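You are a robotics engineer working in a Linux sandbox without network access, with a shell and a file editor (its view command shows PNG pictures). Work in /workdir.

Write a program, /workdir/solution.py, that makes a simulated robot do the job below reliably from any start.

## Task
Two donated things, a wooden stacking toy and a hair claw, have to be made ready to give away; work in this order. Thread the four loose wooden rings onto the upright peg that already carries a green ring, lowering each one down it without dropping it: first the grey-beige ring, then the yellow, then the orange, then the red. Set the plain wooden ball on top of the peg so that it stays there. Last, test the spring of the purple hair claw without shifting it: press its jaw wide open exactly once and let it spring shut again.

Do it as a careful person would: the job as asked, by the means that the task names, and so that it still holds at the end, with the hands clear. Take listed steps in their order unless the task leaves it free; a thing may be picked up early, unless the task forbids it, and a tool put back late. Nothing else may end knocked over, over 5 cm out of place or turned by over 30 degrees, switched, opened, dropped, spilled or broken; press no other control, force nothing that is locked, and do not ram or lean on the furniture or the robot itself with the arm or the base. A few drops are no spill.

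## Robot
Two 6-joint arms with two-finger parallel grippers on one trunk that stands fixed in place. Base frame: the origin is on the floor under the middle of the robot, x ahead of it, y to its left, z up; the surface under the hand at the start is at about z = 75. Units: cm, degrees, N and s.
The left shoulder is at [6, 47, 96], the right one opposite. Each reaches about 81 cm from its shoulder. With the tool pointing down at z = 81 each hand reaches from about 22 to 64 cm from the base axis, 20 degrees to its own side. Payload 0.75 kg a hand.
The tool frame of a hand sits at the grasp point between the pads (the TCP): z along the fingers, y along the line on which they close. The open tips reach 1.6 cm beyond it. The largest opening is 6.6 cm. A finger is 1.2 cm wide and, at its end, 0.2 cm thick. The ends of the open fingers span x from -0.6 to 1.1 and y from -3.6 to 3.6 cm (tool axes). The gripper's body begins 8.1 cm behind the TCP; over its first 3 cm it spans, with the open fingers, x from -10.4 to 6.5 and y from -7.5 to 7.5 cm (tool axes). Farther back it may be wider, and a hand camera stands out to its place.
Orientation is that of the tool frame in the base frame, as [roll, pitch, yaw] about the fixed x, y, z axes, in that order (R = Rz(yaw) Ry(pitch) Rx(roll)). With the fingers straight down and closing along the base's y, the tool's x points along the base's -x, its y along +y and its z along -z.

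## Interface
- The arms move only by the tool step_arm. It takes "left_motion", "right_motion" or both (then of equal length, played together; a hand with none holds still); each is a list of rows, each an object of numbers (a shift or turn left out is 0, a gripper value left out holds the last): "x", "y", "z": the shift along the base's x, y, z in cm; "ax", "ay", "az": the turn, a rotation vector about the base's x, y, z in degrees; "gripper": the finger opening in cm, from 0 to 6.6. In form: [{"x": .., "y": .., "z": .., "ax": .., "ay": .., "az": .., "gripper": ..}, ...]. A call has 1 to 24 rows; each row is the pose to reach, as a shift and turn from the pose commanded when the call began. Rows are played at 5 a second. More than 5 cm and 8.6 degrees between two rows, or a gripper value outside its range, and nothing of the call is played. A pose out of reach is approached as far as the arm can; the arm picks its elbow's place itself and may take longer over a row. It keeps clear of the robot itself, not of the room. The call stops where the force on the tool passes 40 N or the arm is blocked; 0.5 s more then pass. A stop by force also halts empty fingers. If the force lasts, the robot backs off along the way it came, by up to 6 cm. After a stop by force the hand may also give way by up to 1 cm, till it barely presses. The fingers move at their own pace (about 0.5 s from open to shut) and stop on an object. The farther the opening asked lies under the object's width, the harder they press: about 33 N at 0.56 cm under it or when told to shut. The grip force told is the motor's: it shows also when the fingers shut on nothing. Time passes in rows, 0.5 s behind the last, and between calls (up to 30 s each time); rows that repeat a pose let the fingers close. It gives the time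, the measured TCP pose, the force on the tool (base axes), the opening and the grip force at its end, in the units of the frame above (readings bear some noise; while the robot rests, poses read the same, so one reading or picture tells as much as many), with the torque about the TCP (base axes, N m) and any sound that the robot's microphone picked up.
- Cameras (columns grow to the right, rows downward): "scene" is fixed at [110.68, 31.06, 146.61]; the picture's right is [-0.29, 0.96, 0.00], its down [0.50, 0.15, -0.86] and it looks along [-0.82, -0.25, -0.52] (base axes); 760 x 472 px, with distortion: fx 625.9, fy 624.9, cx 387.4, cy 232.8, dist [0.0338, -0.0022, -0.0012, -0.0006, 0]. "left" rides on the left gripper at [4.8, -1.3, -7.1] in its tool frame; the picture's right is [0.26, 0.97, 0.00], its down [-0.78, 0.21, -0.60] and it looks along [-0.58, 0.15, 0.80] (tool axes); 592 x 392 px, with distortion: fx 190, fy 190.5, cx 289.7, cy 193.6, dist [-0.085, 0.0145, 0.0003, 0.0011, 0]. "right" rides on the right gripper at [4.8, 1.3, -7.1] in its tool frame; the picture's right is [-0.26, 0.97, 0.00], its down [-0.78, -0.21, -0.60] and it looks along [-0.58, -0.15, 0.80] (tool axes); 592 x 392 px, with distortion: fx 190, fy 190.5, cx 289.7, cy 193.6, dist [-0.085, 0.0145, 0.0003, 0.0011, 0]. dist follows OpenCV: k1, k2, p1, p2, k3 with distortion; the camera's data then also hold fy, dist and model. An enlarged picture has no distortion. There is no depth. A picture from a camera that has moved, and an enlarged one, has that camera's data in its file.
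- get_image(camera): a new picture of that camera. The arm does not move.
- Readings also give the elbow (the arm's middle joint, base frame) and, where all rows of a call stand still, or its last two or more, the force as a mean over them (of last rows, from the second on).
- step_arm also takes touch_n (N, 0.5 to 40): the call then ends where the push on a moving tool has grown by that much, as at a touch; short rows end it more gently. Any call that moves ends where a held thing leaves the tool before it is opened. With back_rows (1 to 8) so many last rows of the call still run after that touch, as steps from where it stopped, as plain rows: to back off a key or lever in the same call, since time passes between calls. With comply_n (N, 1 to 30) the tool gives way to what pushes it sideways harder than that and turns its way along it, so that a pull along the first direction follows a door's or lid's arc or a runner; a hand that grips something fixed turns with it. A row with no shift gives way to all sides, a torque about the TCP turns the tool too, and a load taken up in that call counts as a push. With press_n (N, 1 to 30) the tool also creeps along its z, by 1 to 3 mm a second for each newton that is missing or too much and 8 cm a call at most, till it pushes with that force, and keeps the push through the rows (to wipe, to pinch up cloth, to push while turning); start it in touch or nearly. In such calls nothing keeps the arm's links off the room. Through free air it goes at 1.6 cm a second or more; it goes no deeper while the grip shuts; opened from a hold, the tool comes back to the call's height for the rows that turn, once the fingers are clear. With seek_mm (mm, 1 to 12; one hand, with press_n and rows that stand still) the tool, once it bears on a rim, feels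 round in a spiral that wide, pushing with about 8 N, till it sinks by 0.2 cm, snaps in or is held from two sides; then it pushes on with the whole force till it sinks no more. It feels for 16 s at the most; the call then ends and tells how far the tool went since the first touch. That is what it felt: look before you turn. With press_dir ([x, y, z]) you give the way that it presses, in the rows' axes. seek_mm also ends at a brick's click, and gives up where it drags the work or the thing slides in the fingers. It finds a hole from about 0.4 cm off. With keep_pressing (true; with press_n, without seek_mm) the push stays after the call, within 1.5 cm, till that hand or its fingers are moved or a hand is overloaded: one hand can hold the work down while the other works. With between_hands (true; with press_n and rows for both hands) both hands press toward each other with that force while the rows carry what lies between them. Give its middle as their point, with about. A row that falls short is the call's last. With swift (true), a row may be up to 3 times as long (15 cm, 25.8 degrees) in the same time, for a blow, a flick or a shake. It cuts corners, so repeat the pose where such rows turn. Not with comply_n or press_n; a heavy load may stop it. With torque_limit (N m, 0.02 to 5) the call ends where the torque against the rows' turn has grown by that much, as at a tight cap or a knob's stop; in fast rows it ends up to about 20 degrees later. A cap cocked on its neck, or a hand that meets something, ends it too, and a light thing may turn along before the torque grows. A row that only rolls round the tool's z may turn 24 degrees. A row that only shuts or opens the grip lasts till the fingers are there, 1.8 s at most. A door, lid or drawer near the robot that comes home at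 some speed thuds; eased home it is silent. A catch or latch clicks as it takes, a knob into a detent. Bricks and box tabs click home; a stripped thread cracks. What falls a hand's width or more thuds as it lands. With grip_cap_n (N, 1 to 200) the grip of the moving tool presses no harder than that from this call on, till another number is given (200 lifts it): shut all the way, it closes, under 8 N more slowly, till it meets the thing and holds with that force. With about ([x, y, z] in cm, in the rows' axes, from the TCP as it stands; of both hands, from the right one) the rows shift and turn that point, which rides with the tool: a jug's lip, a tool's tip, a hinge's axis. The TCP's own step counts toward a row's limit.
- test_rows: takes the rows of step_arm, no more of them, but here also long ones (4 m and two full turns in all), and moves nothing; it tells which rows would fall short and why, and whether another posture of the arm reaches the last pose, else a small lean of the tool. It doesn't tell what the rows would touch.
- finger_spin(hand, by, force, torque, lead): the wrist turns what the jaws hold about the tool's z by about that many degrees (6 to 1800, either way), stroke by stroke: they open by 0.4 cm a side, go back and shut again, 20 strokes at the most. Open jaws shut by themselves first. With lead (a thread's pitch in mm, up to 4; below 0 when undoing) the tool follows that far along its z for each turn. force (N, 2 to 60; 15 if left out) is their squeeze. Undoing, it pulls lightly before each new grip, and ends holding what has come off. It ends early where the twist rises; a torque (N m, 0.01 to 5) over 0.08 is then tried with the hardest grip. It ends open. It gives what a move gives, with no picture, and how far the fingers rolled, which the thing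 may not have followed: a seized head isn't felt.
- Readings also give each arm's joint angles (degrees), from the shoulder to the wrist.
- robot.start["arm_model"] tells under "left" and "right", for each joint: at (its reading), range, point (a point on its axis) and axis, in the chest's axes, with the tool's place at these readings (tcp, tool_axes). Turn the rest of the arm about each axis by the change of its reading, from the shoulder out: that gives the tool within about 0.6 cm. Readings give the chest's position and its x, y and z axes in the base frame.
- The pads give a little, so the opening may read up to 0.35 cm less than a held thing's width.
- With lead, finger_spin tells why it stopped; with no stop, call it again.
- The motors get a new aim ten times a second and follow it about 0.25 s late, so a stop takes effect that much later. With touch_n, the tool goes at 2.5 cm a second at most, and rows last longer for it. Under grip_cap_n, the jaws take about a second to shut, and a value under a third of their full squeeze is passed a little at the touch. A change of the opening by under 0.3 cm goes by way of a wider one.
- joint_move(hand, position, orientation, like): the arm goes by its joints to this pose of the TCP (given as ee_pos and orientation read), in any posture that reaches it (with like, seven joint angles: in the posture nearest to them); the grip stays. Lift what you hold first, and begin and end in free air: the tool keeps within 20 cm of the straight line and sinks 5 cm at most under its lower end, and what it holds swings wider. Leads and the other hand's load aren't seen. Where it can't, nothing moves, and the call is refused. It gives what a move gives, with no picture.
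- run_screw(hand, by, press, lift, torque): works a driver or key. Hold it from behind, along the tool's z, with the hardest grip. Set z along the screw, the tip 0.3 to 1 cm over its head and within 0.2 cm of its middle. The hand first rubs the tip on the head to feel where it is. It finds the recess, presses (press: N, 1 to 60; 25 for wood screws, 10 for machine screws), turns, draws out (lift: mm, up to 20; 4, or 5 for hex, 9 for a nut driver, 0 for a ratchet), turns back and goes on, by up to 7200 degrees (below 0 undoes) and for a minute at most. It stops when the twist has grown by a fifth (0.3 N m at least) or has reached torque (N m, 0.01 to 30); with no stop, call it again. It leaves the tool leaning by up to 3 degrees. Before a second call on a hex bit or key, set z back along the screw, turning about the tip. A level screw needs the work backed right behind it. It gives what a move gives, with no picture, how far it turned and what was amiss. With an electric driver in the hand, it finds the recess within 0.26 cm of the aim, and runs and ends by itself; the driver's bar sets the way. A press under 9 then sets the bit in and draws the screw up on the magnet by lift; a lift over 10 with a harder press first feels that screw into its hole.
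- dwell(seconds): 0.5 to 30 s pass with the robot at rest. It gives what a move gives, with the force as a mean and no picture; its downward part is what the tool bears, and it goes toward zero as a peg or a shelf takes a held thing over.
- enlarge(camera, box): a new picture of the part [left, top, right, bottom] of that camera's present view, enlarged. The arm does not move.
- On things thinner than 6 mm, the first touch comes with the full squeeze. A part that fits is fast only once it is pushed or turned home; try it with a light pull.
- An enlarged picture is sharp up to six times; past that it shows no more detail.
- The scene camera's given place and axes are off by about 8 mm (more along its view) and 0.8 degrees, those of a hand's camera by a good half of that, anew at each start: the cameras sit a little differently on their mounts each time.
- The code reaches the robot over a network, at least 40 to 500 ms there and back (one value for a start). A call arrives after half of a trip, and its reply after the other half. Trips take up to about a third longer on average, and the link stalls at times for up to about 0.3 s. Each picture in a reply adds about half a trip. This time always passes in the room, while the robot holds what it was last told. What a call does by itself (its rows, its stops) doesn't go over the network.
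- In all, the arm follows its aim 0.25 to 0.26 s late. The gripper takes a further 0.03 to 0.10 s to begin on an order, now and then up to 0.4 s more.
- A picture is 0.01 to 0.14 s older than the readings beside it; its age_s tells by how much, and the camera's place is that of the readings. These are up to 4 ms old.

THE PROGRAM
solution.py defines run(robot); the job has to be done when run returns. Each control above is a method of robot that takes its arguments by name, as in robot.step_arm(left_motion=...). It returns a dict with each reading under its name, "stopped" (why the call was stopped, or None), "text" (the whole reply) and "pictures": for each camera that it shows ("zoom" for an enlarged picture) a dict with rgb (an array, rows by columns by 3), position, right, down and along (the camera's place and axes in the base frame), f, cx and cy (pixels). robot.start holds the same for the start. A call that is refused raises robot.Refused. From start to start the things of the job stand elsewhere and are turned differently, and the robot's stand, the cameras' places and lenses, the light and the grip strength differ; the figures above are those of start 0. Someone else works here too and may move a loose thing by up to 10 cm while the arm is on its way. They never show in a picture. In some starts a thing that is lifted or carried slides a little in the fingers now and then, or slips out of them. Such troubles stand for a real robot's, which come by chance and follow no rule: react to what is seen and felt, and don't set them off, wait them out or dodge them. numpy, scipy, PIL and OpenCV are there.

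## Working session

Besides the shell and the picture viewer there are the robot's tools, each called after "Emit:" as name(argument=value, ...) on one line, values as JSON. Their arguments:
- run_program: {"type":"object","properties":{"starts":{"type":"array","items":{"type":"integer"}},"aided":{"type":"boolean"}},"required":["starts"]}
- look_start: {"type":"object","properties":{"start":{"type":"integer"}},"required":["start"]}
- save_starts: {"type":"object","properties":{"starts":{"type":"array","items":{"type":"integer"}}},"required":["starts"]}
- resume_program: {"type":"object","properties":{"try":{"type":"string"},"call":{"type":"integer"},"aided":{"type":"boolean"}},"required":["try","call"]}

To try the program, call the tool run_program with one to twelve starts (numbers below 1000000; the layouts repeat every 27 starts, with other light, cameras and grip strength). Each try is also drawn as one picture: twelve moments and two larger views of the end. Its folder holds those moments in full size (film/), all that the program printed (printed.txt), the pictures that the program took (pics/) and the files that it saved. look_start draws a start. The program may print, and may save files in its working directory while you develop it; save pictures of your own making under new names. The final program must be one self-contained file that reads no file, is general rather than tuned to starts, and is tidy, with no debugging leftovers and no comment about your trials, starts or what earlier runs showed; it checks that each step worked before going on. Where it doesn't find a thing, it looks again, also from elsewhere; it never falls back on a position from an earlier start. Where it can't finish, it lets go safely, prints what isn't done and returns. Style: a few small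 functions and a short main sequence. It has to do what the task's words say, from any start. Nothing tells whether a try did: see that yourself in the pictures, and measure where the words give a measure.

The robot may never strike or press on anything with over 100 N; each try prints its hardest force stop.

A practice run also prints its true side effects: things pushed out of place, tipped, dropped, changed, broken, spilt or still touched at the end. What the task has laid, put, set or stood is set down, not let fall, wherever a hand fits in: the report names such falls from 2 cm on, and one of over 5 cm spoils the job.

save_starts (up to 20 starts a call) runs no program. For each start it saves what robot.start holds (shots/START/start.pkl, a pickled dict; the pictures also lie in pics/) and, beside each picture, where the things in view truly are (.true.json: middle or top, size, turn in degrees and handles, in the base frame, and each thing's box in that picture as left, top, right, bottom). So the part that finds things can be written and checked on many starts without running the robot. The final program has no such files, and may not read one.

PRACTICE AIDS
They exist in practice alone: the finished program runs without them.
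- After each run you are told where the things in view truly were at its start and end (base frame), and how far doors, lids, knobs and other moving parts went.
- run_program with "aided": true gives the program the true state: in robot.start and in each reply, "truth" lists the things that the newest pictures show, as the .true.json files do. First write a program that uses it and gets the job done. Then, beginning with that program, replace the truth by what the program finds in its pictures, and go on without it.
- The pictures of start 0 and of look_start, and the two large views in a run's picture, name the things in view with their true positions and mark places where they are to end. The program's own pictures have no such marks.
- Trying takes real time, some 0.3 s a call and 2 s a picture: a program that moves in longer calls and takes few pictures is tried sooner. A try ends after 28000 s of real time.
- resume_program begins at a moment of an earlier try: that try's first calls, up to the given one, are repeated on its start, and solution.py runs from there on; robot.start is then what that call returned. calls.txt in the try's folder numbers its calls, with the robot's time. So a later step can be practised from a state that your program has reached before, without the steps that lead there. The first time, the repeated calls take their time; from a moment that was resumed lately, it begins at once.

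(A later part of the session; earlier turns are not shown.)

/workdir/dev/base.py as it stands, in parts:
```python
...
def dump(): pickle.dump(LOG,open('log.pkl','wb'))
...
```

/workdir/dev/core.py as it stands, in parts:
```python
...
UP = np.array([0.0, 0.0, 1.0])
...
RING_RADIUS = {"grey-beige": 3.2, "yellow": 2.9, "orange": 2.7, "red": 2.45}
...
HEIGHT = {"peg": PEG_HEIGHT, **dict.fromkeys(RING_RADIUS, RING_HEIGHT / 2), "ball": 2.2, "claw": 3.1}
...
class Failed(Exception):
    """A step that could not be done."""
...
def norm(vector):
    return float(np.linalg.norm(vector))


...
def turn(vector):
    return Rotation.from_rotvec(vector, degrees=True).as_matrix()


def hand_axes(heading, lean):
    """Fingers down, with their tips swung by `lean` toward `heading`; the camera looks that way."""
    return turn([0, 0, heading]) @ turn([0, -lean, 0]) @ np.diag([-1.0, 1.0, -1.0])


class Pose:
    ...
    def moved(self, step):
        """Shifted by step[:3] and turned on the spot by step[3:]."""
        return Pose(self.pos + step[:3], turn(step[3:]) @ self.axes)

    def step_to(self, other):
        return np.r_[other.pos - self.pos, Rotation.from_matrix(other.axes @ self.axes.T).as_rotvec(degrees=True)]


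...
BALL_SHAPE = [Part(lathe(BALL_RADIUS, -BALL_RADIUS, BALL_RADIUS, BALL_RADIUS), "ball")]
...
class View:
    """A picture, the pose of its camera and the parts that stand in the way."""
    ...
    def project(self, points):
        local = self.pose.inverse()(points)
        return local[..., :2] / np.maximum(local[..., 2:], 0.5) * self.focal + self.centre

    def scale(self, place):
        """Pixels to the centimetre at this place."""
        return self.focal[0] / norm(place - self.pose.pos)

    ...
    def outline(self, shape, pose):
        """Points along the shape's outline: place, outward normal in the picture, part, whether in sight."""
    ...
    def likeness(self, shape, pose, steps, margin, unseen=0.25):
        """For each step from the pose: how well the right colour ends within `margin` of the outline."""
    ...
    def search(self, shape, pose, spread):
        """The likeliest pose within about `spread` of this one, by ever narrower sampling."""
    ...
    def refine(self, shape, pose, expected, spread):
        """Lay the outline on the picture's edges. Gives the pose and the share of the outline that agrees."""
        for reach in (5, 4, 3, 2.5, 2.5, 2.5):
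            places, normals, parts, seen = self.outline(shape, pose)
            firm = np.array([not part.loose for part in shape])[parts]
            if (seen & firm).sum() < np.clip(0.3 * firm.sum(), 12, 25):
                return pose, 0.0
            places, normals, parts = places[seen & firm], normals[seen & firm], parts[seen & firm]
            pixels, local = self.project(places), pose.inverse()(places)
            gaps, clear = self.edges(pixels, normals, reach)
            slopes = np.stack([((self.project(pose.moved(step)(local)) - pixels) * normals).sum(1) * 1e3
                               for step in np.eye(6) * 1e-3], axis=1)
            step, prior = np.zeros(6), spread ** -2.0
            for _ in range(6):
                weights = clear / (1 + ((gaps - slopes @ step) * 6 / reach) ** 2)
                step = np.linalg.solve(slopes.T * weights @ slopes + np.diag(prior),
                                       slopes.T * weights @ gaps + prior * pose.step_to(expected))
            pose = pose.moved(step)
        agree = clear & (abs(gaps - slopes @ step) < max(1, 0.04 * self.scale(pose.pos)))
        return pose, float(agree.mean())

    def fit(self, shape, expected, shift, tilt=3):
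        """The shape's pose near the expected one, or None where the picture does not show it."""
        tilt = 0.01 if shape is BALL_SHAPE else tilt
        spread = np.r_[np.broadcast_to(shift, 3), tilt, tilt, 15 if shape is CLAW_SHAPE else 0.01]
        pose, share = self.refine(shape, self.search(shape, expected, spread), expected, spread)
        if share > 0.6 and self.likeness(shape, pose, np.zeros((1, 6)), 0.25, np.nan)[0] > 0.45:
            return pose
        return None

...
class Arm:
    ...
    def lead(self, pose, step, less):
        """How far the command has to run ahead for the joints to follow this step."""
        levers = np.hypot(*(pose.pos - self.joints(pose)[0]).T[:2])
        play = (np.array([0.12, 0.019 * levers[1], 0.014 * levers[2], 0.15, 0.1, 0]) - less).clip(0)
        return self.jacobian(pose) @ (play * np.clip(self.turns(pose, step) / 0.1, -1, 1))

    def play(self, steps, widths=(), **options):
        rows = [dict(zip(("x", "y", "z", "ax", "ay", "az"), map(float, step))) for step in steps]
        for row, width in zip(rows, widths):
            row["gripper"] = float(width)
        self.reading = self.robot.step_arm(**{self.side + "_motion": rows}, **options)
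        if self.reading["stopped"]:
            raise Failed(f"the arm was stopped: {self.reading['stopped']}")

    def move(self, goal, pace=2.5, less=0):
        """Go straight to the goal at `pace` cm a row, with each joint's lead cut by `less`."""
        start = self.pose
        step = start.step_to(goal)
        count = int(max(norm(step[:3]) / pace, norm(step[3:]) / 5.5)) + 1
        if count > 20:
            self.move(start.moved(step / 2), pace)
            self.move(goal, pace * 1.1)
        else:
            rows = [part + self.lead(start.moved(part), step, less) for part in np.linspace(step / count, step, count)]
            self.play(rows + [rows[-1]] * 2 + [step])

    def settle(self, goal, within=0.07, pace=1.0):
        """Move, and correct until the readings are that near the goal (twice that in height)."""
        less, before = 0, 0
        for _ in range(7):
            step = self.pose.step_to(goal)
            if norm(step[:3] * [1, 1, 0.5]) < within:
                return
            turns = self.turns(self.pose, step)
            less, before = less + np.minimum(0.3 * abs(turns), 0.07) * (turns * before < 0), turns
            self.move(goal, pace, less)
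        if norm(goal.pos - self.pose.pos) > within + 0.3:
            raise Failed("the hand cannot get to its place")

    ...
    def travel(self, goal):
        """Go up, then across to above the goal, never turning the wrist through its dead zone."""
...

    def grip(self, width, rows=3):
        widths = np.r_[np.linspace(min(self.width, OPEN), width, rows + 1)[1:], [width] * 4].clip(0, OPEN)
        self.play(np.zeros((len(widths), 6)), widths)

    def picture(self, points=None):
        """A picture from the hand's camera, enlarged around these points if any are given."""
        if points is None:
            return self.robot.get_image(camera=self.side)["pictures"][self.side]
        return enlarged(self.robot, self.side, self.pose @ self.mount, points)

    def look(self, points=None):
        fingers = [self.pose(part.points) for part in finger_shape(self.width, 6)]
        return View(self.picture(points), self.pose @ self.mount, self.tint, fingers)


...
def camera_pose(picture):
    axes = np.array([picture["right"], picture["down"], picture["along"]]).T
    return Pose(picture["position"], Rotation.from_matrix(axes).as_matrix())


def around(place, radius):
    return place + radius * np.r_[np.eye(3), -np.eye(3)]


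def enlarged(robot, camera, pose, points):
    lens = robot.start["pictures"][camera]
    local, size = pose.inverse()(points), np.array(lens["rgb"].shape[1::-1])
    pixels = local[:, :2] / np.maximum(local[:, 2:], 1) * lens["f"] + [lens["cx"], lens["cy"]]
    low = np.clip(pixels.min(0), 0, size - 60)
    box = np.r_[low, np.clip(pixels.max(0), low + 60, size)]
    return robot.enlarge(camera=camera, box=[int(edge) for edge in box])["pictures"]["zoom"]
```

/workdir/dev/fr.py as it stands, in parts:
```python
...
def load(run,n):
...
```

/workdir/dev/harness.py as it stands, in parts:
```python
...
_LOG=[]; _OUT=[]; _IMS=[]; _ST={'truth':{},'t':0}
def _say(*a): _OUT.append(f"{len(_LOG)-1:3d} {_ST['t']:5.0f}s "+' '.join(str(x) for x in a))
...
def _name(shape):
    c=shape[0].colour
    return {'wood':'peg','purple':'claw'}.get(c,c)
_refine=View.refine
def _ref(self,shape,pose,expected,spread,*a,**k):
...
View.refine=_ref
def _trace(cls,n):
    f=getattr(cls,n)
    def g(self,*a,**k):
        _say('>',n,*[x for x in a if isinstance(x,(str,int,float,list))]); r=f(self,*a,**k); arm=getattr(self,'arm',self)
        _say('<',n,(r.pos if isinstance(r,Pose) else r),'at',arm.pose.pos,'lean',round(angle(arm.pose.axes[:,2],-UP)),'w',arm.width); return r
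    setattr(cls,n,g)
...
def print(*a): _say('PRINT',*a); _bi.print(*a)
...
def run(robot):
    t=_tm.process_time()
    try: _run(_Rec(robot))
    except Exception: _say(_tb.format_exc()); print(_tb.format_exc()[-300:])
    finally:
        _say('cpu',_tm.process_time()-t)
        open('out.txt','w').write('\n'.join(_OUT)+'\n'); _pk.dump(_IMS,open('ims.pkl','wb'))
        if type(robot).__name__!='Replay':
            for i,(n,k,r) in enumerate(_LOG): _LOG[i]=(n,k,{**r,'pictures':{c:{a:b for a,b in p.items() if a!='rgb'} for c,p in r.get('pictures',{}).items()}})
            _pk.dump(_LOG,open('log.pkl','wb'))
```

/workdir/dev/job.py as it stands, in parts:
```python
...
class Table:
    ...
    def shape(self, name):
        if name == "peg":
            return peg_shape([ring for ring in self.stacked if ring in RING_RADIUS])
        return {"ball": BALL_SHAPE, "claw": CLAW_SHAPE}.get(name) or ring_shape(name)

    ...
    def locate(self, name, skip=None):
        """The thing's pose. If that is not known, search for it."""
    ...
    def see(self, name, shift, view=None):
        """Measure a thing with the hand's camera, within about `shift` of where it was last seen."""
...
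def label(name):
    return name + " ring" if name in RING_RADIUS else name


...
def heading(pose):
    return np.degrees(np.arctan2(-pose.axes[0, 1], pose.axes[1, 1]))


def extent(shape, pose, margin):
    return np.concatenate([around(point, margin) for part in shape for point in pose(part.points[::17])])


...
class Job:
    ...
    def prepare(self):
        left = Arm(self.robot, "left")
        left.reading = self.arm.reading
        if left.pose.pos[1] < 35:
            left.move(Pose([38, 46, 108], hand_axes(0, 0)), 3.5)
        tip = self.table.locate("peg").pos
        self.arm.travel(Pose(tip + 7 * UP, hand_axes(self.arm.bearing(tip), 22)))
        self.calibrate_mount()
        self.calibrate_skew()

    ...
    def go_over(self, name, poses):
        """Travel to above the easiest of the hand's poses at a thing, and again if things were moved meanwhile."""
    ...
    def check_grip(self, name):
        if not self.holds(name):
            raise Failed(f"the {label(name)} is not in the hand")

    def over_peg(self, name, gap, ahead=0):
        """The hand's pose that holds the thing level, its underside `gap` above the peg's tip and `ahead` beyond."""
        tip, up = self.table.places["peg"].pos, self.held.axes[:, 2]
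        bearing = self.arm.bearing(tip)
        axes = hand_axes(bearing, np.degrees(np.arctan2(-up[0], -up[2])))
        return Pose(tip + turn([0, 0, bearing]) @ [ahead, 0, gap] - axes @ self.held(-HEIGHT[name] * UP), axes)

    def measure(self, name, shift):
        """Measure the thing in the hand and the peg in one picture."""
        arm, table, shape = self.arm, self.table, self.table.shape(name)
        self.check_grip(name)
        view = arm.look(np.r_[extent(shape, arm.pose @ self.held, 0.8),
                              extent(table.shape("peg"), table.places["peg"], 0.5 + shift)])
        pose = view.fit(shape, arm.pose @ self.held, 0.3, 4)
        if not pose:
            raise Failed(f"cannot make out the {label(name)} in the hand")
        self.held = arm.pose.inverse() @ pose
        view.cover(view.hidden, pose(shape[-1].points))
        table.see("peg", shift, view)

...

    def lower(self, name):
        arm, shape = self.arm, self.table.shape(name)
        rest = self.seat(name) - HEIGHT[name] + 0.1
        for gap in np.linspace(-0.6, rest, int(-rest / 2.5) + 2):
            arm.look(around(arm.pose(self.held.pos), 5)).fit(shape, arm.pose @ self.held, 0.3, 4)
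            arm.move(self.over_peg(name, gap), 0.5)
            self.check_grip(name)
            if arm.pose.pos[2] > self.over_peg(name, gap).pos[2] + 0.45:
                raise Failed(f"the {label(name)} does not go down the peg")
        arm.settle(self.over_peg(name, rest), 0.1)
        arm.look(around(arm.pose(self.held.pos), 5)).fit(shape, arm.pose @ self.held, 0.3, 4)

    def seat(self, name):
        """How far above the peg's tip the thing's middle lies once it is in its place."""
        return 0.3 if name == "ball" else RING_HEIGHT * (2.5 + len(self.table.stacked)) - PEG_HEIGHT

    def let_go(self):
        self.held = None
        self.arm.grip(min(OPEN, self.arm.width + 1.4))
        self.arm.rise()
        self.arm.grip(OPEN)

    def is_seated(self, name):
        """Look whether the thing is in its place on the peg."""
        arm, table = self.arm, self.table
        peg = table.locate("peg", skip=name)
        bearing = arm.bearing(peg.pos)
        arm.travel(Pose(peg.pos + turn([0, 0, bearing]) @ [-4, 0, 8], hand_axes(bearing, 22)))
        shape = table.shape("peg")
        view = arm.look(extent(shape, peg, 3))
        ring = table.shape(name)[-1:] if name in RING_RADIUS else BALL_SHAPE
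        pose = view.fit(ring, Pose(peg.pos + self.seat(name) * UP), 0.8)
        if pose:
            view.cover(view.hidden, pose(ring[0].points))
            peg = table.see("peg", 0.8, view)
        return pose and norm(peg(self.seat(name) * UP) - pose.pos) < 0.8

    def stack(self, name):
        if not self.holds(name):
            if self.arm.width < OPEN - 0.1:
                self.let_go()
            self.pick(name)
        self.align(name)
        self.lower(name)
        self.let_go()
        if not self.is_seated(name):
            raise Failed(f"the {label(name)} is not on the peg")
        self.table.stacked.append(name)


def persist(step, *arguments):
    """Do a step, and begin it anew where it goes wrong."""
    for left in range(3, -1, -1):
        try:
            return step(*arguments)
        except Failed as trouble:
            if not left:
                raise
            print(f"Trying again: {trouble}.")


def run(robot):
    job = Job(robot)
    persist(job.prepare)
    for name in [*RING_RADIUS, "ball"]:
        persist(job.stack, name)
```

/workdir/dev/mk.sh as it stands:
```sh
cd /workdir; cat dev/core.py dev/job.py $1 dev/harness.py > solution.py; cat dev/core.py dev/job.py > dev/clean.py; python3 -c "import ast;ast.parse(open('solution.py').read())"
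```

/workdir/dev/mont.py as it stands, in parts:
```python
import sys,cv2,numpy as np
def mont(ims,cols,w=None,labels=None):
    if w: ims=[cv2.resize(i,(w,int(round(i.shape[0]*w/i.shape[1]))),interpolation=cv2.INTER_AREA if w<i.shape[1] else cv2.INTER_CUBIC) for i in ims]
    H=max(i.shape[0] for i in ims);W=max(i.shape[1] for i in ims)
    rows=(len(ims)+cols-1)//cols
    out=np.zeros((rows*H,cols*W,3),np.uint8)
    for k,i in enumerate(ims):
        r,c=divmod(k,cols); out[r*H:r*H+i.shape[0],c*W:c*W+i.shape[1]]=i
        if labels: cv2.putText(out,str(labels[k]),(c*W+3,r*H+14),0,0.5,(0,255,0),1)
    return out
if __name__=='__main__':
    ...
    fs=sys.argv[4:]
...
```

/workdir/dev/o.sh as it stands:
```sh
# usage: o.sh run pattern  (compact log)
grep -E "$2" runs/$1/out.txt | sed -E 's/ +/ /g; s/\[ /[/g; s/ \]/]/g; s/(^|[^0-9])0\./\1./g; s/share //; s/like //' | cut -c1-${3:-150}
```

View /workdir/view/a.png

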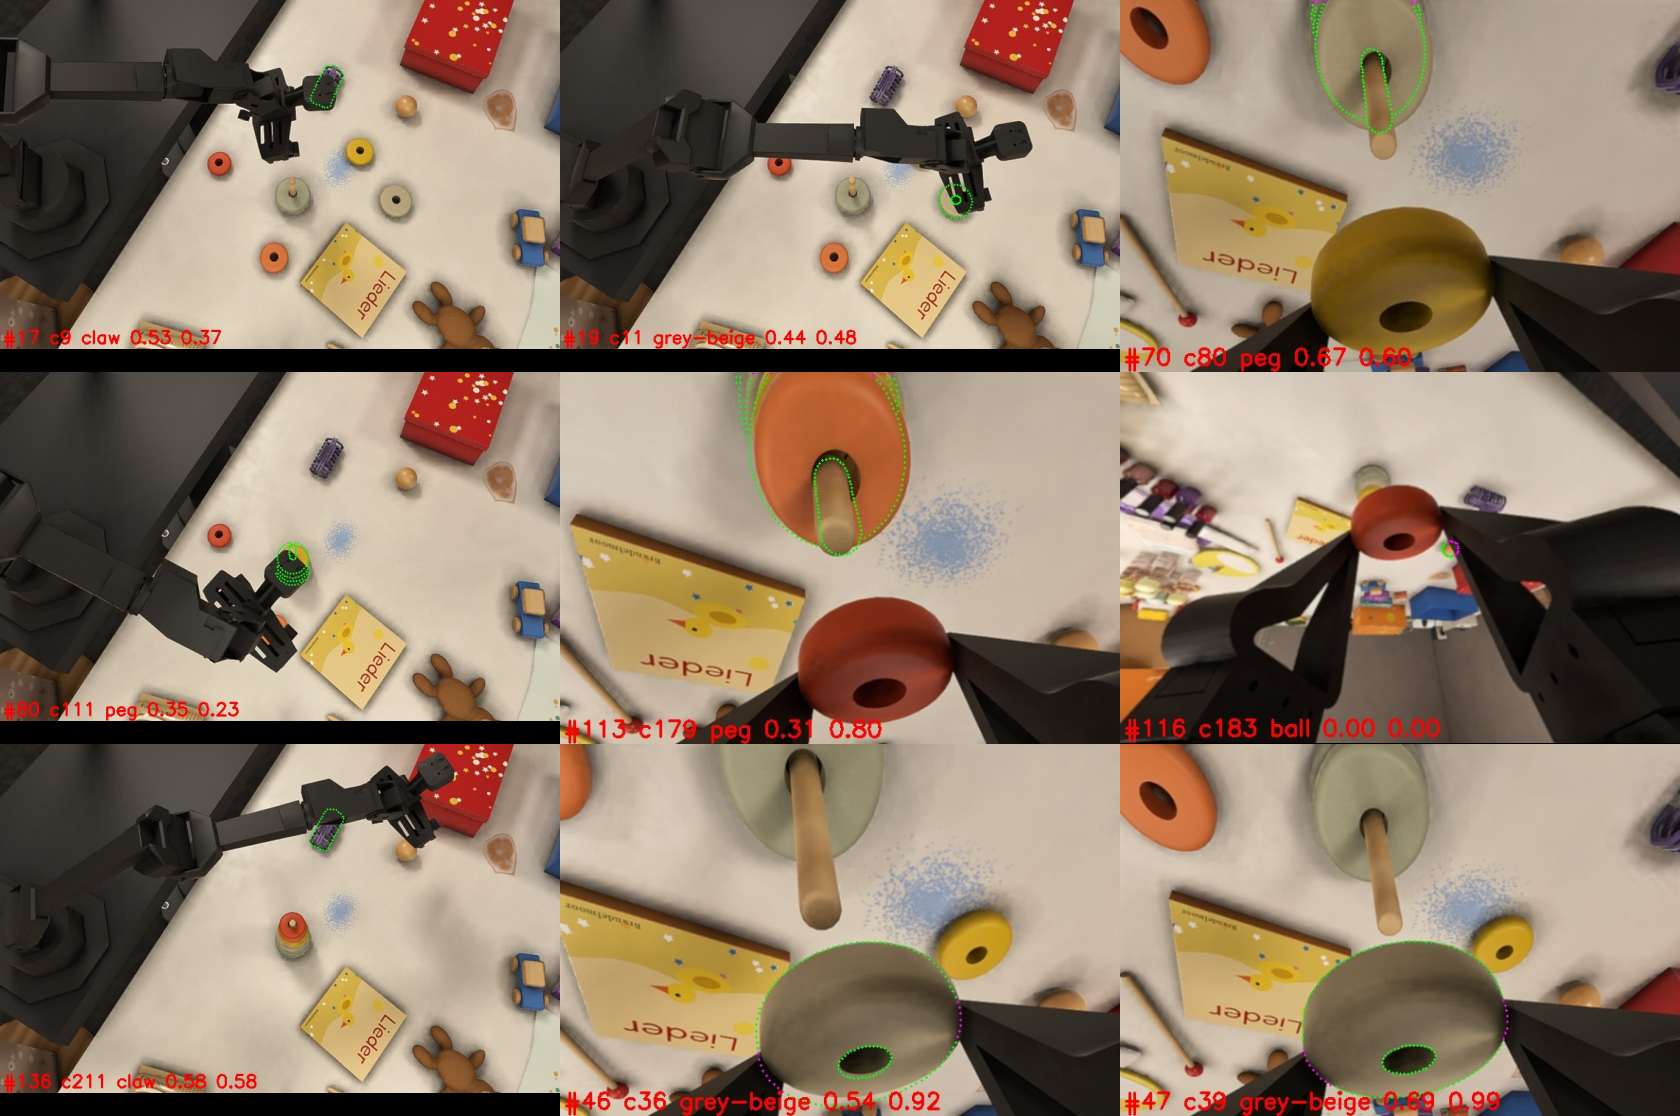

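```bash
cd /workdir; ls runs/009_start22/pics | head -5; df -h . | tail -1; cat > dev/ed.py <<'E'
class F:
    def __init__(s,p): s.p='/workdir/dev/'+p; s.s=open(s.p).read()
    def rep(s,a,b):
        assert s.s.count(a)==1,(s.s.count(a),a); s.s=s.s.replace(a,b); s.save()
    def cut(s,a,b,new):
        assert s.s.count(a)==1,(s.s.count(a),a)
        i=s.s.index(a); j=s.s.index(b,i+1) if b else len(s.s); s.s=s.s[:i]+new+s.s[j:]; s.save()
    def save(s): open(s.p,'w').write(s.s)
E
python3 - <<'E'
import sys; sys.path.insert(0,'dev')
from ed import F
c=F('core.py')
c.rep('''        if count > 20:''','''        if count > 19:''')
c.cut('''            rows = [part + self.lead(''','''    def settle(''','''            parts = np.outer(np.minimum(np.arange(1, count + 4) / count, 1), step)
            leads = np.array([np.zeros(6)] + [self.lead(start.moved(part), step, less) for part in parts])
            self.play([*(parts + (leads[:-1] + leads[1:]) / 2), step])

''')
c.rep('''        for reach in (5, 4, 3, 2.5, 2.5, 2.5):''','''        for reach in np.geomspace(max(5, 0.2 * self.scale(pose.pos)), 2, 7).clip(2.5):''')
c.rep('''        pose, share = self.refine(shape, self.search(shape, expected, spread), expected, spread)
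''','''        guesses = expected, self.search(shape, expected, spread), self.search(shape, expected, spread * [1, 1, 0.3, 0.3, 0.3, 1])
        pose, share = max((self.refine(shape, guess, expected, spread) for guess in guesses), key=lambda fit: fit[1])
''')
c.rep('''    def grip(self, width, rows=3):''','''    def grip(self, width, rows=3, **options):''')
c.rep('''        self.play(np.zeros((len(widths), 6)), widths)''','''        self.play(np.zeros((len(widths), 6)), widths, **options)''')
j=F('job.py')
j.rep("hand_axes(0, 0)), 3.5)","hand_axes(0, 0)))")
j.rep("extent(shape, arm.pose @ self.held, 0.8)","extent(shape, arm.pose @ self.held, 1.5)")
j.cut("    def lower(self","    def seat(self",'''    def lower(self, name):
        arm = self.arm
        rest = self.seat(name) - HEIGHT[name] + 0.3
        for gap in np.linspace(-0.6, rest, int(-rest / 2.5) + 2):
            peg, held = self.table.places["peg"], self.held
            try:
                self.measure(name, 0.3)
            except Failed:
                pass
            self.table.places["peg"], self.held = peg, held
            arm.move(self.over_peg(name, gap), 0.5)
            self.check_grip(name)
            if arm.pose.pos[2] > self.over_peg(name, gap).pos[2] + 0.45:
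                raise Failed(f"the {label(name)} does not go down the peg")

''')
j.cut("    def is_seated(self","    def stack(self",'''    def is_seated(self, name):
        """Look whether the thing is in its place on the peg."""
        arm, peg = self.arm, self.table.locate("peg", skip=name)
        bearing, seat = arm.bearing(peg.pos), Pose(peg.pos + self.seat(name) * UP)
        arm.travel(Pose(peg.pos + turn([0, 0, bearing]) @ [-2, 0, 8], hand_axes(bearing, 22)))
        body = self.table.shape(name)[-1:] if name in RING_RADIUS else BALL_SHAPE
        pose = arm.look(extent(body, seat, 3)).fit(body, seat, 0.8)
        return pose and norm((pose.pos - seat.pos) * [0.4, 0.4, 1]) < 1

''')
j.rep('''        self.table.stacked.append(name)
''','''        self.table.stacked.append(name)

    def pinch_pose(self, axes):
        """The hand's pose with its fingertips on either side of the claw's wings, just above the hinge."""
        claw, up = self.table.places["claw"], axes[2]
        across = (heading(claw) - heading(Pose(claw.pos, axes))) % 180 - 90
        axes = turn([0, 0, across]) @ axes
        return Pose(claw.pos + (0.45 - 0.46 * up[0]) * UP - axes @ [0.4, 0, 1.6], axes)

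    def test_claw(self):
        arm, table = self.arm, self.table
        axes = self.go_over("claw", lambda pose: [self.pinch_pose(hand_axes(heading(pose) + side, lean))
                                                  for side in (90, -90) for lean in range(15, 56, 5)])
        for shift, height in ((2, 6), (0.6, 2.5)):
            table.see("claw", shift)
            arm.settle(self.pinch_pose(axes) + height * UP, shift / 4, 2)
        claw = table.see("claw", 0.3)
        arm.grip(4)
        arm.settle(self.pinch_pose(axes))
        true = around(claw.pos - table.offset, 5)
        for width in (4, 2.2, 1.6, 1.0, 0, 4):
            arm.grip(width, 4)
            _say("pinch", width, arm.width, arm.reading["right_finger_force"], arm.pose.pos, arm.reading["right_wrist_force"])
            arm.picture(around(claw.pos, 5))
            enlarged(self.robot, "scene", camera_pose(table.lens), true)
            _say(_ST["truth"].get("hair claw jaw"), _ST["truth"].get("hair claw"))
        self.let_go()
''')
j.rep('''        persist(job.stack, name)
''','''        try:
            persist(job.stack, name)
        except Failed as trouble:
            print(trouble)
            break
    if not job.held:
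        job.test_claw()
''')
h=F('harness.py')
h.cut("_refine=View.refine","def _trace(",'''_FITS=[]; _init=View.__init__
def _ini(self,picture,pose,tint,in_front=()):
    _init(self,picture,pose,tint,in_front); self._src=(sum(len(r.get('pictures',{}))>0 for n,k,r in _LOG[1:]),{a:b for a,b in picture.items() if a!='rgb'},(pose.pos,pose.axes),tint,int(picture['rgb'].sum()))
View.__init__=_ini
_refine=View.refine
def _ref(self,*a,**k):
    out=_refine(self,*a,**k); _ST.setdefault('ref',[]).append(out); return out
View.refine=_ref
_fit=View.fit
def _ft(self,shape,expected,*a,**k):
    _ST['ref']=[]; out=_fit(self,shape,expected,*a,**k); n=_name(shape); t=_ST['truth'].get(n); e=''; true=None
    p,share=next((r for r in _ST['ref'] if r[0] is out),None) or max(_ST['ref'],key=lambda r:r[1])
    if t: true=np.array(t['centre'])+[0,0,6.3*(n=='peg')]; e=f"err {p.pos-true} true {t['centre']} tilt {t.get('tilt')}"
    if n=='claw' and 'hair claw jaw' in _ST['truth']: t=_ST['truth']['hair claw jaw']; true=np.array(t['pivot']); e=f"err {p.pos-true} true {t['pivot']} {t['axis']} now {t['now']}"
    lk=self.likeness(shape,p,np.zeros((1,6)),.25,np.nan)[0] if share else 0; d=expected.step_to(p)
    _say(f"  fit#{len(_IMS)} {n} share {share:.2f} like {lk:.2f} {'ok' if out else 'NO'} d {d[:3]} {d[3:].round(1)} {e}")
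    im=self.rgb[...,::-1].copy(); pl,_,_,seen=self.outline(shape,p)
    for u,s in zip(self.project(pl),seen): cv2.circle(im,tuple(int(round(np.clip(v,-1e4,1e4))) for v in u),1,(0,255,0) if s else (255,0,255),-1)
    cv2.putText(im,f'#{len(_IMS)} c{len(_LOG)-1} {n} {share:.2f} {lk:.2f}',(4,im.shape[0]-8),0,.8,(0,0,255),2)
    _FITS.append(dict(src=self._src,hidden=cv2.imencode('.png',self.hidden)[1],name=n,parts=len(shape),expected=(expected.pos,expected.axes),a=a,k=k,true=true,got=(p.pos,p.axes),share=share,ok=bool(out),by=[f.name for f in _tb.extract_stack()[-9:-1] if f.name!='g']))
    _IMS.append(cv2.imencode('.jpg',im)[1])
    return out
View.fit=_ft
''')
h.rep("_pk.dump(_IMS,open('ims.pkl','wb'))","_pk.dump(_IMS,open('ims.pkl','wb')); _pk.dump(_FITS,open('fits.pkl','wb'))")
h.rep("print(_tb.format_exc()[-300:])","_bi.print(_tb.format_exc()[-100:])")
E
sh dev/mk.sh
```

```text
000_left.json
000_left.png
000_right.json
000_right.png
000_scene.json
/dev/vda        252G  1.8G   80G   3% /
```

Emit:
run_program(starts=[0,22,5], aided=true)

```text
start 0: the program ran to its end; ended at 528 s after 249 calls; force stops 0; side effects: hair claw is still touched; hair claw jaw is still touched; picture: runs/010_start0/film.png
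truly, at the start (base frame, cm): stacking ring middle [53.7, -21.6, 75.9], turned -84.0 degrees; stacking peg middle [39.0, -28.0, 81.3], turned -90.0 degrees; stacking ring middle [43.4, -19.8, 75.9], turned -9.0 degrees; stacking ring middle [39.0, -39.1, 75.9], turned 85.0 degrees; stacking ring middle [29.3, -25.8, 75.9], turned -129.0 degrees; wooden ball middle [50.8, -2.4, 77.2], turned -67.0 degrees; hair claw jaw middle [35.8, -5.0, 76.7], turned to -0.0 degrees (shut 0.0, open 60.0); packing card middle [47.0, 54.0, 75.0], turned -90.0 degrees; stacking ring middle [39.0, -28.0, 77.7], turned -90.0 degrees; ink pad middle [59.0, 50.0, 75.8], turned -90.0 degrees; rubber stamp middle [57.0, 60.0, 78.9], turned -90.0 degrees; gift box lid middle [54.9, 22.0, 83.9], turned -88.0 degrees; nail polish bottle cap middle [53.1, -61.7, 79.5], turned -90.0 degrees; song book middle [56.1, -38.0, 75.6], turned -102.0 degrees; gift box middle [54.9, 22.0, 79.8], turned -88.0 degrees; nail polish bottle cap middle [52.5, -64.7, 79.5], turned -90.0 degrees
truly, at the end (base frame, cm): stacking ring middle [38.6, -26.7, 79.6], turned -31.0 degrees; stacking peg middle [38.7, -26.8, 81.3], turned -92.0 degrees; stacking ring middle [38.7, -26.7, 81.4], turned 97.0 degrees; stacking ring middle [38.6, -26.6, 83.3], turned 32.0 degrees; stacking ring middle [38.6, -26.7, 85.1], turned -60.0 degrees; wooden ball middle [38.7, -26.7, 88.3], turned -79.0 degrees; hair claw jaw middle [35.8, -4.9, 76.7], turned to 9.2 degrees (shut 0.0, open 60.0); hair claw middle [33.3, -4.9, 77.4], turned -90.0 degrees; stacking ring middle [38.7, -26.8, 77.7], turned -93.0 degrees; gift box middle [54.9, 22.0, 79.8], turned -88.0 degrees; gift box lid middle [54.9, 22.0, 83.9], turned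 -88.0 degrees; packing card middle [47.0, 54.0, 75.0], turned -90.0 degrees; ink pad middle [59.0, 50.0, 75.8], turned -90.0 degrees; rubber stamp middle [57.0, 60.0, 78.9], turned -90.0 degrees; song book middle [56.1, -38.0, 75.6], turned -102.0 degrees; kitchen scale tare button middle [68.4, 46.5, 76.9], slid to -0.0 (shut 0.0, open 0.2)
truly, parts that move: hair claw jaw turns from 0 (shut) to 60 (open) degrees: -0 at the start, -0 to 9.2 on the way, 9.2 at the end; kitchen scale tare button slides from 0 (shut) to 2 (open) mm: -0 at the start, -0 to -0 on the way, -0 at the end
Trying again: the yellow ring does not go down the peg.
Trying again: the red ring is not where it was.
Trying again: the red ring is not where it was.
ped in row 5 (right hand): the held thing left the tool; the commanded pose is now the measured one

start 22: the program ran to its end; ended at 517 s after 228 calls; force stops 0; side effects: hair claw is still touched; hair claw jaw is still touched; picture: runs/010_start22/film.png
truly, at the start (base frame, cm): stacking ring middle [62.6, -16.4, 75.9], turned 112.0 degrees; stacking peg middle [44.3, -25.0, 81.3], turned 87.0 degrees; stacking ring middle [52.2, -10.4, 75.9], turned -114.0 degrees; stacking ring middle [46.5, -36.7, 75.9], turned 62.0 degrees; stacking ring middle [27.8, -25.9, 75.9], turned -115.0 degrees; wooden ball middle [56.9, 3.1, 77.2], turned 27.0 degrees; hair claw jaw middle [40.8, 0.0, 76.7], turned to -0.0 degrees (shut 0.0, open 60.0); packing card middle [52.0, 59.0, 75.0], turned -90.0 degrees; gift box lid middle [59.9, 27.0, 83.9], turned -88.0 degrees; ink pad middle [64.0, 55.0, 75.8], turned -90.0 degrees; gift box middle [59.9, 27.0, 79.8], turned -88.0 degrees; rubber stamp middle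 [62.0, 65.0, 78.9], turned -90.0 degrees; stacking ring middle [44.3, -25.0, 77.7], turned 87.0 degrees; kitchen scale tare button middle [73.4, 51.5, 76.9], slid to -0.0 (shut 0.0, open 0.2)
truly, at the end (base frame, cm): stacking ring middle [44.3, -24.7, 79.6], turned 104.0 degrees; stacking peg middle [44.3, -24.9, 81.3], turned 87.0 degrees; stacking ring middle [44.4, -24.7, 81.4], turned -145.0 degrees; stacking ring middle [44.4, -24.8, 83.3], turned 18.0 degrees; stacking ring middle [44.4, -24.8, 85.1], turned 160.0 degrees; wooden ball middle [44.5, -25.0, 88.3], turned 0.0 degrees; hair claw jaw middle [41.0, 0.2, 76.8], turned to 25.7 degrees (shut 0.0, open 60.0); hair claw middle [38.2, 0.2, 77.7], turned -90.0 degrees; stacking ring middle [44.3, -24.9, 77.7], turned 87.0 degrees; packing card middle [52.0, 59.0, 75.0], turned -90.0 degrees; gift box middle [59.9, 27.0, 79.8], turned -88.0 degrees; gift box lid middle [59.9, 27.0, 83.9], turned -88.0 degrees; ink pad middle [64.0, 55.0, 75.8], turned -90.0 degrees; rubber stamp middle [62.0, 65.0, 78.9], turned -90.0 degrees; song book middle [61.1, -33.0, 75.6], turned -102.0 degrees; kitchen scale tare button middle [73.4, 51.5, 76.9], slid to -0.0 (shut 0.0, open 0.2)
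truly, parts that move: hair claw jaw turns from 0 (shut) to 60 (open) degrees: -0 at the start, -0 to 42 on the way, 25.7 at the end; kitchen scale tare button slides from 0 (shut) to 2 (open) mm: -0 at the start, -0 to -0 on the way, -0 at the end; rear wheels turns from 0 (shut) to 360 (open) degrees: -0 at the start, -0 to -0 on the way, -0 at the end; front wheels turns from 0 (shut) to 360 (open) degrees: -0 at the start, -0 to -0 on the way, -0 at the end
Trying again: the ball does not go down the peg.
ped in row 5 (right hand): the held thing left the tool; the commanded pose is now the measured one

start 5: the program ran to its end; ended at 520 s after 225 calls; force stops 0; side effects: hair claw is still touched; hair claw jaw is still touched; picture: runs/010_start5/film.png
truly, at the start (base frame, cm): stacking ring middle [51.2, -21.7, 75.9], turned 96.0 degrees; stacking peg middle [39.8, -26.6, 81.3], turned -175.0 degrees; stacking ring middle [42.0, -18.0, 75.9], turned -90.0 degrees; stacking ring middle [35.5, -36.5, 75.9], turned -63.0 degrees; stacking ring middle [30.5, -27.7, 75.9], turned 126.0 degrees; wooden ball middle [55.4, -3.7, 77.2], turned 147.0 degrees; hair claw jaw middle [35.8, -5.0, 76.7], turned to -0.0 degrees (shut 0.0, open 60.0); stacking ring middle [39.8, -26.6, 77.7], turned -175.0 degrees; packing card middle [47.0, 54.0, 75.0], turned -90.0 degrees; ink pad middle [59.0, 50.0, 75.8], turned -90.0 degrees; rubber stamp middle [57.0, 60.0, 78.9], turned -90.0 degrees; gift box lid middle [54.9, 22.0, 83.9], turned -88.0 degrees; song book middle [56.1, -38.0, 75.6], turned -102.0 degrees; gift box middle [54.9, 22.0, 79.8], turned -88.0 degrees; kitchen scale tare button middle [68.4, 46.5, 76.9], slid to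 -0.0 (shut 0.0, open 0.2); nail polish bottle cap middle [50.1, -66.8, 79.5], turned -90.0 degrees
truly, at the end (base frame, cm): stacking ring middle [40.1, -26.6, 79.6], turned 56.0 degrees; stacking peg middle [39.9, -26.6, 81.3], turned -175.0 degrees; stacking ring middle [40.0, -26.7, 81.4], turned 12.0 degrees; stacking ring middle [39.9, -26.6, 83.3], turned -134.0 degrees; stacking ring middle [40.0, -26.6, 85.1], turned -171.0 degrees; wooden ball middle [40.0, -26.6, 88.3], turned 137.0 degrees; hair claw jaw middle [35.8, -5.0, 76.8], turned to 14.7 degrees (shut 0.0, open 60.0); hair claw middle [33.1, -5.0, 77.4], turned -90.0 degrees; stacking ring middle [39.9, -26.6, 77.7], turned -175.0 degrees; packing card middle [47.0, 54.0, 75.0], turned -90.0 degrees; gift box middle [54.9, 22.0, 79.8], turned -88.0 degrees; gift box lid middle [54.9, 22.0, 83.9], turned -88.0 degrees; ink pad middle [59.0, 50.0, 75.8], turned -90.0 degrees; rubber stamp middle [57.0, 60.0, 78.9], turned -90.0 degrees; song book middle [56.1, -38.0, 75.6], turned -102.0 degrees; kitchen scale tare button middle [68.4, 46.5, 76.9], slid to -0.0 (shut 0.0, open 0.2)
truly, parts that move: hair claw jaw turns from 0 (shut) to 60 (open) degrees: -0 at the start, -0 to 14.7 on the way, 14.7 at the end; kitchen scale tare button slides from 0 (shut) to 2 (open) mm: -0 at the start, -0 to -0 on the way, -0 at the end; front wheels turns from 0 (shut) to 360 (open) degrees: -0 at the start, -0 to -0 on the way, -0 at the end
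Trying again: the grey-beige ring is not where it was.
ped in row 6 (right hand): the held thing left the tool; the commanded pose is now the measured one
```

```bash
cd /workdir; for r in 010_start0 010_start22 010_start5; do echo == $r; sh dev/o.sh $r 'pinch|!!|name|fit.* claw' 330 | tail -12 | grep -v '^ *[0-9]* [0-9]*s fit.* NO' | sed -E "s/'(name|moves|axis|shut_open|size|yaw)': ('[a-z ]*'|\[[^]]*\]|-?[0-9.]*),? ?//g" | cut -c1-210; done
```

```text
== 010_start0
151 324s fit#105 claw .83 1.00 ok d [-.25 -.14 -.22] [-.3 -1.1 -.4] err [-.65 .81 -.31] true [34.6, -5.0, 78.1] [.0, -1.0, .0] now -.0
153 328s fit#109 claw .84 1.00 ok d [-.17 -.09 -.16] [-.2 -1.3 .] err [-.57 .86 -.25] true [34.6, -5.0, 78.1] [.0, -1.0, .0] now -.0
170 361s fit#117 claw .88 1.00 ok d [-.27 -.15 -.25] [-.2 -1.2 -.1] err [-.67 .81 -.34] true [34.6, -5.0, 78.1] [.0, -1.0, .0] now -.0
172 365s fit#121 claw .81 1.00 ok d [-.24 -.14 -.22] [-.2 -1.1 -.5] err [-.65 .82 -.3] true [34.6, -5.0, 78.1] [.0, -1.0, .0] now -.0
202 433s fit#139 claw .78 .96 ok d [-.21 -.12 -.19] [-.2 -1.1 -.5] err [-.61 .83 -.28] true [34.6, -5.0, 78.1] [.0, -1.0, .0] now -.0
237 506s fit#154 claw .83 1.00 ok d [-.21 -.11 -.19] [-.3 -1.3 -.5] err [-.61 .85 -.27] true [34.6, -5.0, 78.1] [.0, -1.0, .0] now -.0
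238 506s fit#155 claw .89 1.00 ok d [.27 .43 -.08] [.4 3.7 -.2] err [-.13 1.38 -.16] true [34.6, -5.0, 78.1] [.0, -1.0, .0] now -.0
240 511s fit#156 claw .91 1.00 ok d [.17 -.48 .23] [.3 2.1 -.4] err [.04 .9 .07] true [34.6, -5.0, 78.1] [.0, -1.0, .0] now -.0
242 514s fit#157 claw .91 1.00 ok d [.06 -.15 .02] [1. -.5 -.2] err [.1 .74 .09] true [34.6, -5.0, 78.1] [.0, -1.0, .0] now -.0
246 524s pinch 4 4.0 .0 [34.69 -4.39 80.49] [-6.3, -6.0, -.4]
248 524s {'centre': [35.8, -5.0, 76.7], 'pivot': [34.6, -5.0, 78.1], 'now': -.0, } {'centre': [33.4, -5.0, 77.2], 'tilt': 0, 'foot_top_z': [75.0, 79.4]}
249 527s !! stopped in row 5 (right hand): the held thing left the tool; the commanded pose is now the measured one ['stopped in row 5 (right hand): the held thing left the tool; the commanded pose is now the m
== 010_start22
190 437s !! None ["right hand out of reach, approached as far as the arm can: row 2 (row 2: the arm can't take that pose from this posture; short by .6 cm and .0 degrees)"]
213 490s fit#152 claw .92 .95 ok d [-.08 .29 -.49] [-1.5 -1.4 -.1] err [.1 .24 -.71] true [39.6, .0, 78.1] [.0, -1.0, .0] now -.0
214 490s fit#153 claw .89 1.00 ok d [-.02 .03 -.03] [.4 2. 2.] err [.16 -.02 -.25] true [39.6, .0, 78.1] [.0, -1.0, .0] now -.0
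216 495s fit#154 claw .92 1.00 ok d [.16 -.11 .19] [.3 -.4 -.9] err [.32 -.13 -.05] true [39.6, .0, 78.1] [.0, -1.0, .0] now -.0
218 498s fit#155 claw .95 1.00 ok d [.03 .05 .11] [.2 -.9 -.3] err [.35 -.08 .06] true [39.6, .0, 78.1] [.0, -1.0, .0] now -.0
222 509s pinch 4 4.0 .1 [40.03 -.33 80.56] [-7.6, -6.7, -.8]
224 509s {'centre': [40.8, .0, 76.7], 'pivot': [39.6, .0, 78.1], 'now': -.0, } {'centre': [38.4, .0, 77.2], 'tilt': 0, 'foot_top_z': [75.0, 79.4]}
225 514s pinch 2.2 2.21 2.5 [40.16 -.14 80.83] [1.1, 1.9, -.4]
227 514s {'centre': [40.9, .2, 76.8], 'pivot': [39.6, .2, 78.1], 'now': 17.0, } {'centre': [38.2, .2, 77.6], 'tilt': 15, 'foot_top_z': [75.2, 80.0]}
228 517s !! stopped in row 5 (right hand): the held thing left the tool; the commanded pose is now the measured one ['stopped in row 5 (right hand): the held thing left the tool; the commanded pose is now the m
== 010_start5
 21 50s fit#42 claw .71 .68 ok d [.12 -.01 -.06] [-.7 -.9 6.2] err [-.56 -.45 -.31] true [34.6, -5.0, 78.1] [.0, -1.0, .0] now -.0
 65 153s fit#67 claw .69 .68 ok d [.06 .05 -.13] [-.5 -.7 5.8] err [-.62 -.39 -.38] true [34.6, -5.0, 78.1] [.0, -1.0, .0] now -.0
104 244s fit#89 claw .69 .70 ok d [-.18 .1 -.18] [-.6 .9 -.6] err [-.85 -.34 -.43] true [34.6, -5.0, 78.1] [.0, -1.0, .0] now -.0
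143 334s fit#110 claw .71 .67 ok d [.14 -.02 -.06] [-.2 -.7 5.4] err [-.53 -.45 -.31] true [34.6, -5.0, 78.1] [.0, -1.0, .0] now -.0
176 413s fit#128 claw .67 .69 ok d [-.18 .09 -.19] [-.4 1. -1.] err [-.86 -.35 -.44] true [34.6, -5.0, 78.1] [.0, -1.0, .0] now -.0
207 485s fit#143 claw .69 .68 ok d [-.13 .04 -.11] [-.7 1. -1.1] err [-.8 -.4 -.36] true [34.6, -5.0, 78.1] [.0, -1.0, .0] now -.0
208 485s fit#144 claw .89 1.00 ok d [.79 1.13 -.27] [1.5 1.5 -2.5] err [.12 .69 -.52] true [34.6, -5.0, 78.1] [.0, -1.0, .0] now -.0
210 490s fit#145 claw .94 1.00 ok d [-.22 -.21 .13] [1.3 -.7 .1] err [-.1 .49 -.39] true [34.6, -5.0, 78.1] [.0, -1.0, .0] now -.0
215 500s fit#146 claw .92 1.00 ok d [-.08 -.03 .16] [1. -1. -.] err [-.18 .46 -.23] true [34.6, -5.0, 78.1] [.0, -1.0, .0] now -.0
222 516s pinch 4 4.01 .0 [34.41 -4.85 80.13] [.8, -.4, -.2]
224 516s {'centre': [35.8, -5.0, 76.7], 'pivot': [34.6, -5.0, 78.1], 'now': -.0, } {'centre': [33.4, -5.0, 77.2], 'tilt': 0, 'foot_top_z': [75.0, 79.4]}
225 520s !! stopped in row 6 (right hand): the held thing left the tool; the commanded pose is now the measured one ['stopped in row 6 (right hand): the held thing left the tool; the commanded pose is now the m
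```

```bash
cd /workdir; python3 dev/mont.py view/a.png 4 450 $(ls runs/010_start22/pics/*.png | tail -8)
```

```text
(no output)
```

View /workdir/view/a.png

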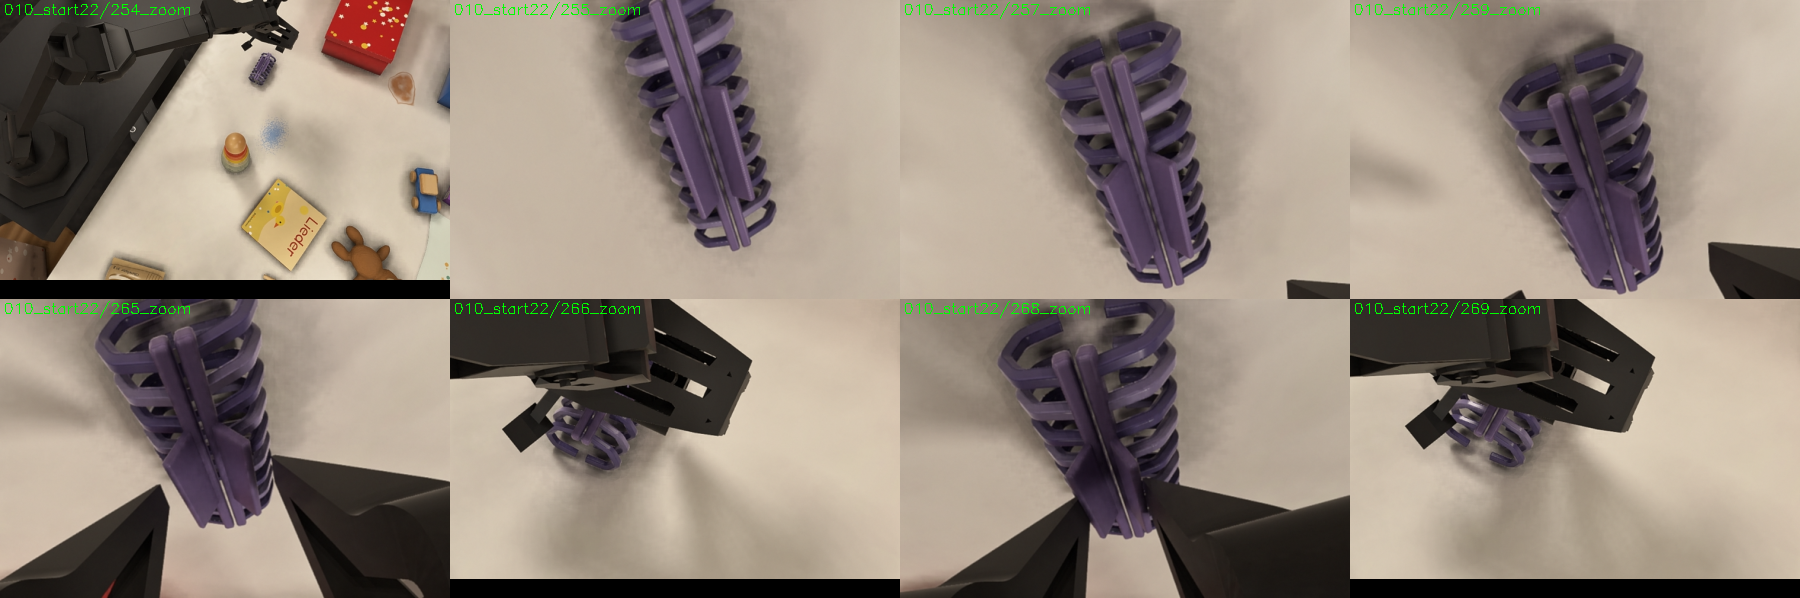

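```bash
cd /workdir; tail -8 runs/010_start0/calls.txt | cut -c1-150; python3 - <<'E'
import pickle
for r in ['010_start0','010_start22','010_start5']:
    L=pickle.load(open(f'runs/{r}/log.pkl','rb')); n,k,x=L[-1]
    print([round(a['gripper'],2) for a in k['right_motion']],{a:x[a] for a in x if a.startswith('right') and 'joint' not in a and 'elbow' not in a})
E
cat > solution.py <<'E'
def run(robot):
    def go(ws,**k):
        r=robot.step_arm(right_motion=[{'gripper':w} for w in ws],**k)
        p=robot.enlarge(camera='right',box=[190,90,390,260])
        t={x['name']:x for x in p['truth']}
        print(ws[-1],r['right_width'],r['right_finger_force'],r['right_ee_pos'],(r['stopped'] or '')[:50],t['hair claw jaw']['now'],t['hair claw jaw']['pivot'],t.get('hair claw',{}).get('tilt'))
    for w in [3,2.4,2,1.6,1.2,0.8,0,0.8,1.2,1.6,2,2.4,3,4]: go([w]*3)
E
```

```text
242 514.5 s enlarge
243 517.6 s step_arm
244 519.8 s step_arm
245 521.6 s step_arm
246 524.0 s step_arm
247 524.3 s enlarge
248 524.7 s enlarge
249 527.4 s step_arm
[3.55, 3.1, 2.65, 2.2, 2.2, 2.2, 2.2, 2.2] {'right_ee_pos': [34.76, -4.3, 80.56], 'right_orientation': [-178.6, 23.4, -90.1], 'right_wrist_force': [0.4, 0.1, 0.6], 'right_mean force': [-1.28, -1.25, 0.3], 'right_torque': [-0.05, -0.15, 0.08], 'right_width': 2.56, 'right_finger_force': 4.4}
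[2.06, 1.91, 1.75, 1.6, 1.6, 1.6, 1.6, 1.6] {'right_ee_pos': [40.17, -0.14, 80.83], 'right_orientation': [177.9, 27.9, -92.0], 'right_wrist_force': [-0.3, -0.5, -0.7], 'right_mean force': [0.25, -0.04, 0.65], 'right_torque': [0.03, 0.1, 0.01], 'right_width': 1.64, 'right_finger_force': 2.7}
[3.56, 3.1, 2.65, 2.2, 2.2, 2.2, 2.2, 2.2] {'right_ee_pos': [34.3, -4.78, 80.17], 'right_orientation': [-178.5, 24.3, -88.9], 'right_wrist_force': [1.0, 3.1, 0.6], 'right_mean force': [0.42, 0.3, 0.15], 'right_torque': [-0.14, -0.03, 0.03], 'right_width': 2.54, 'right_finger_force': 5.9}
```

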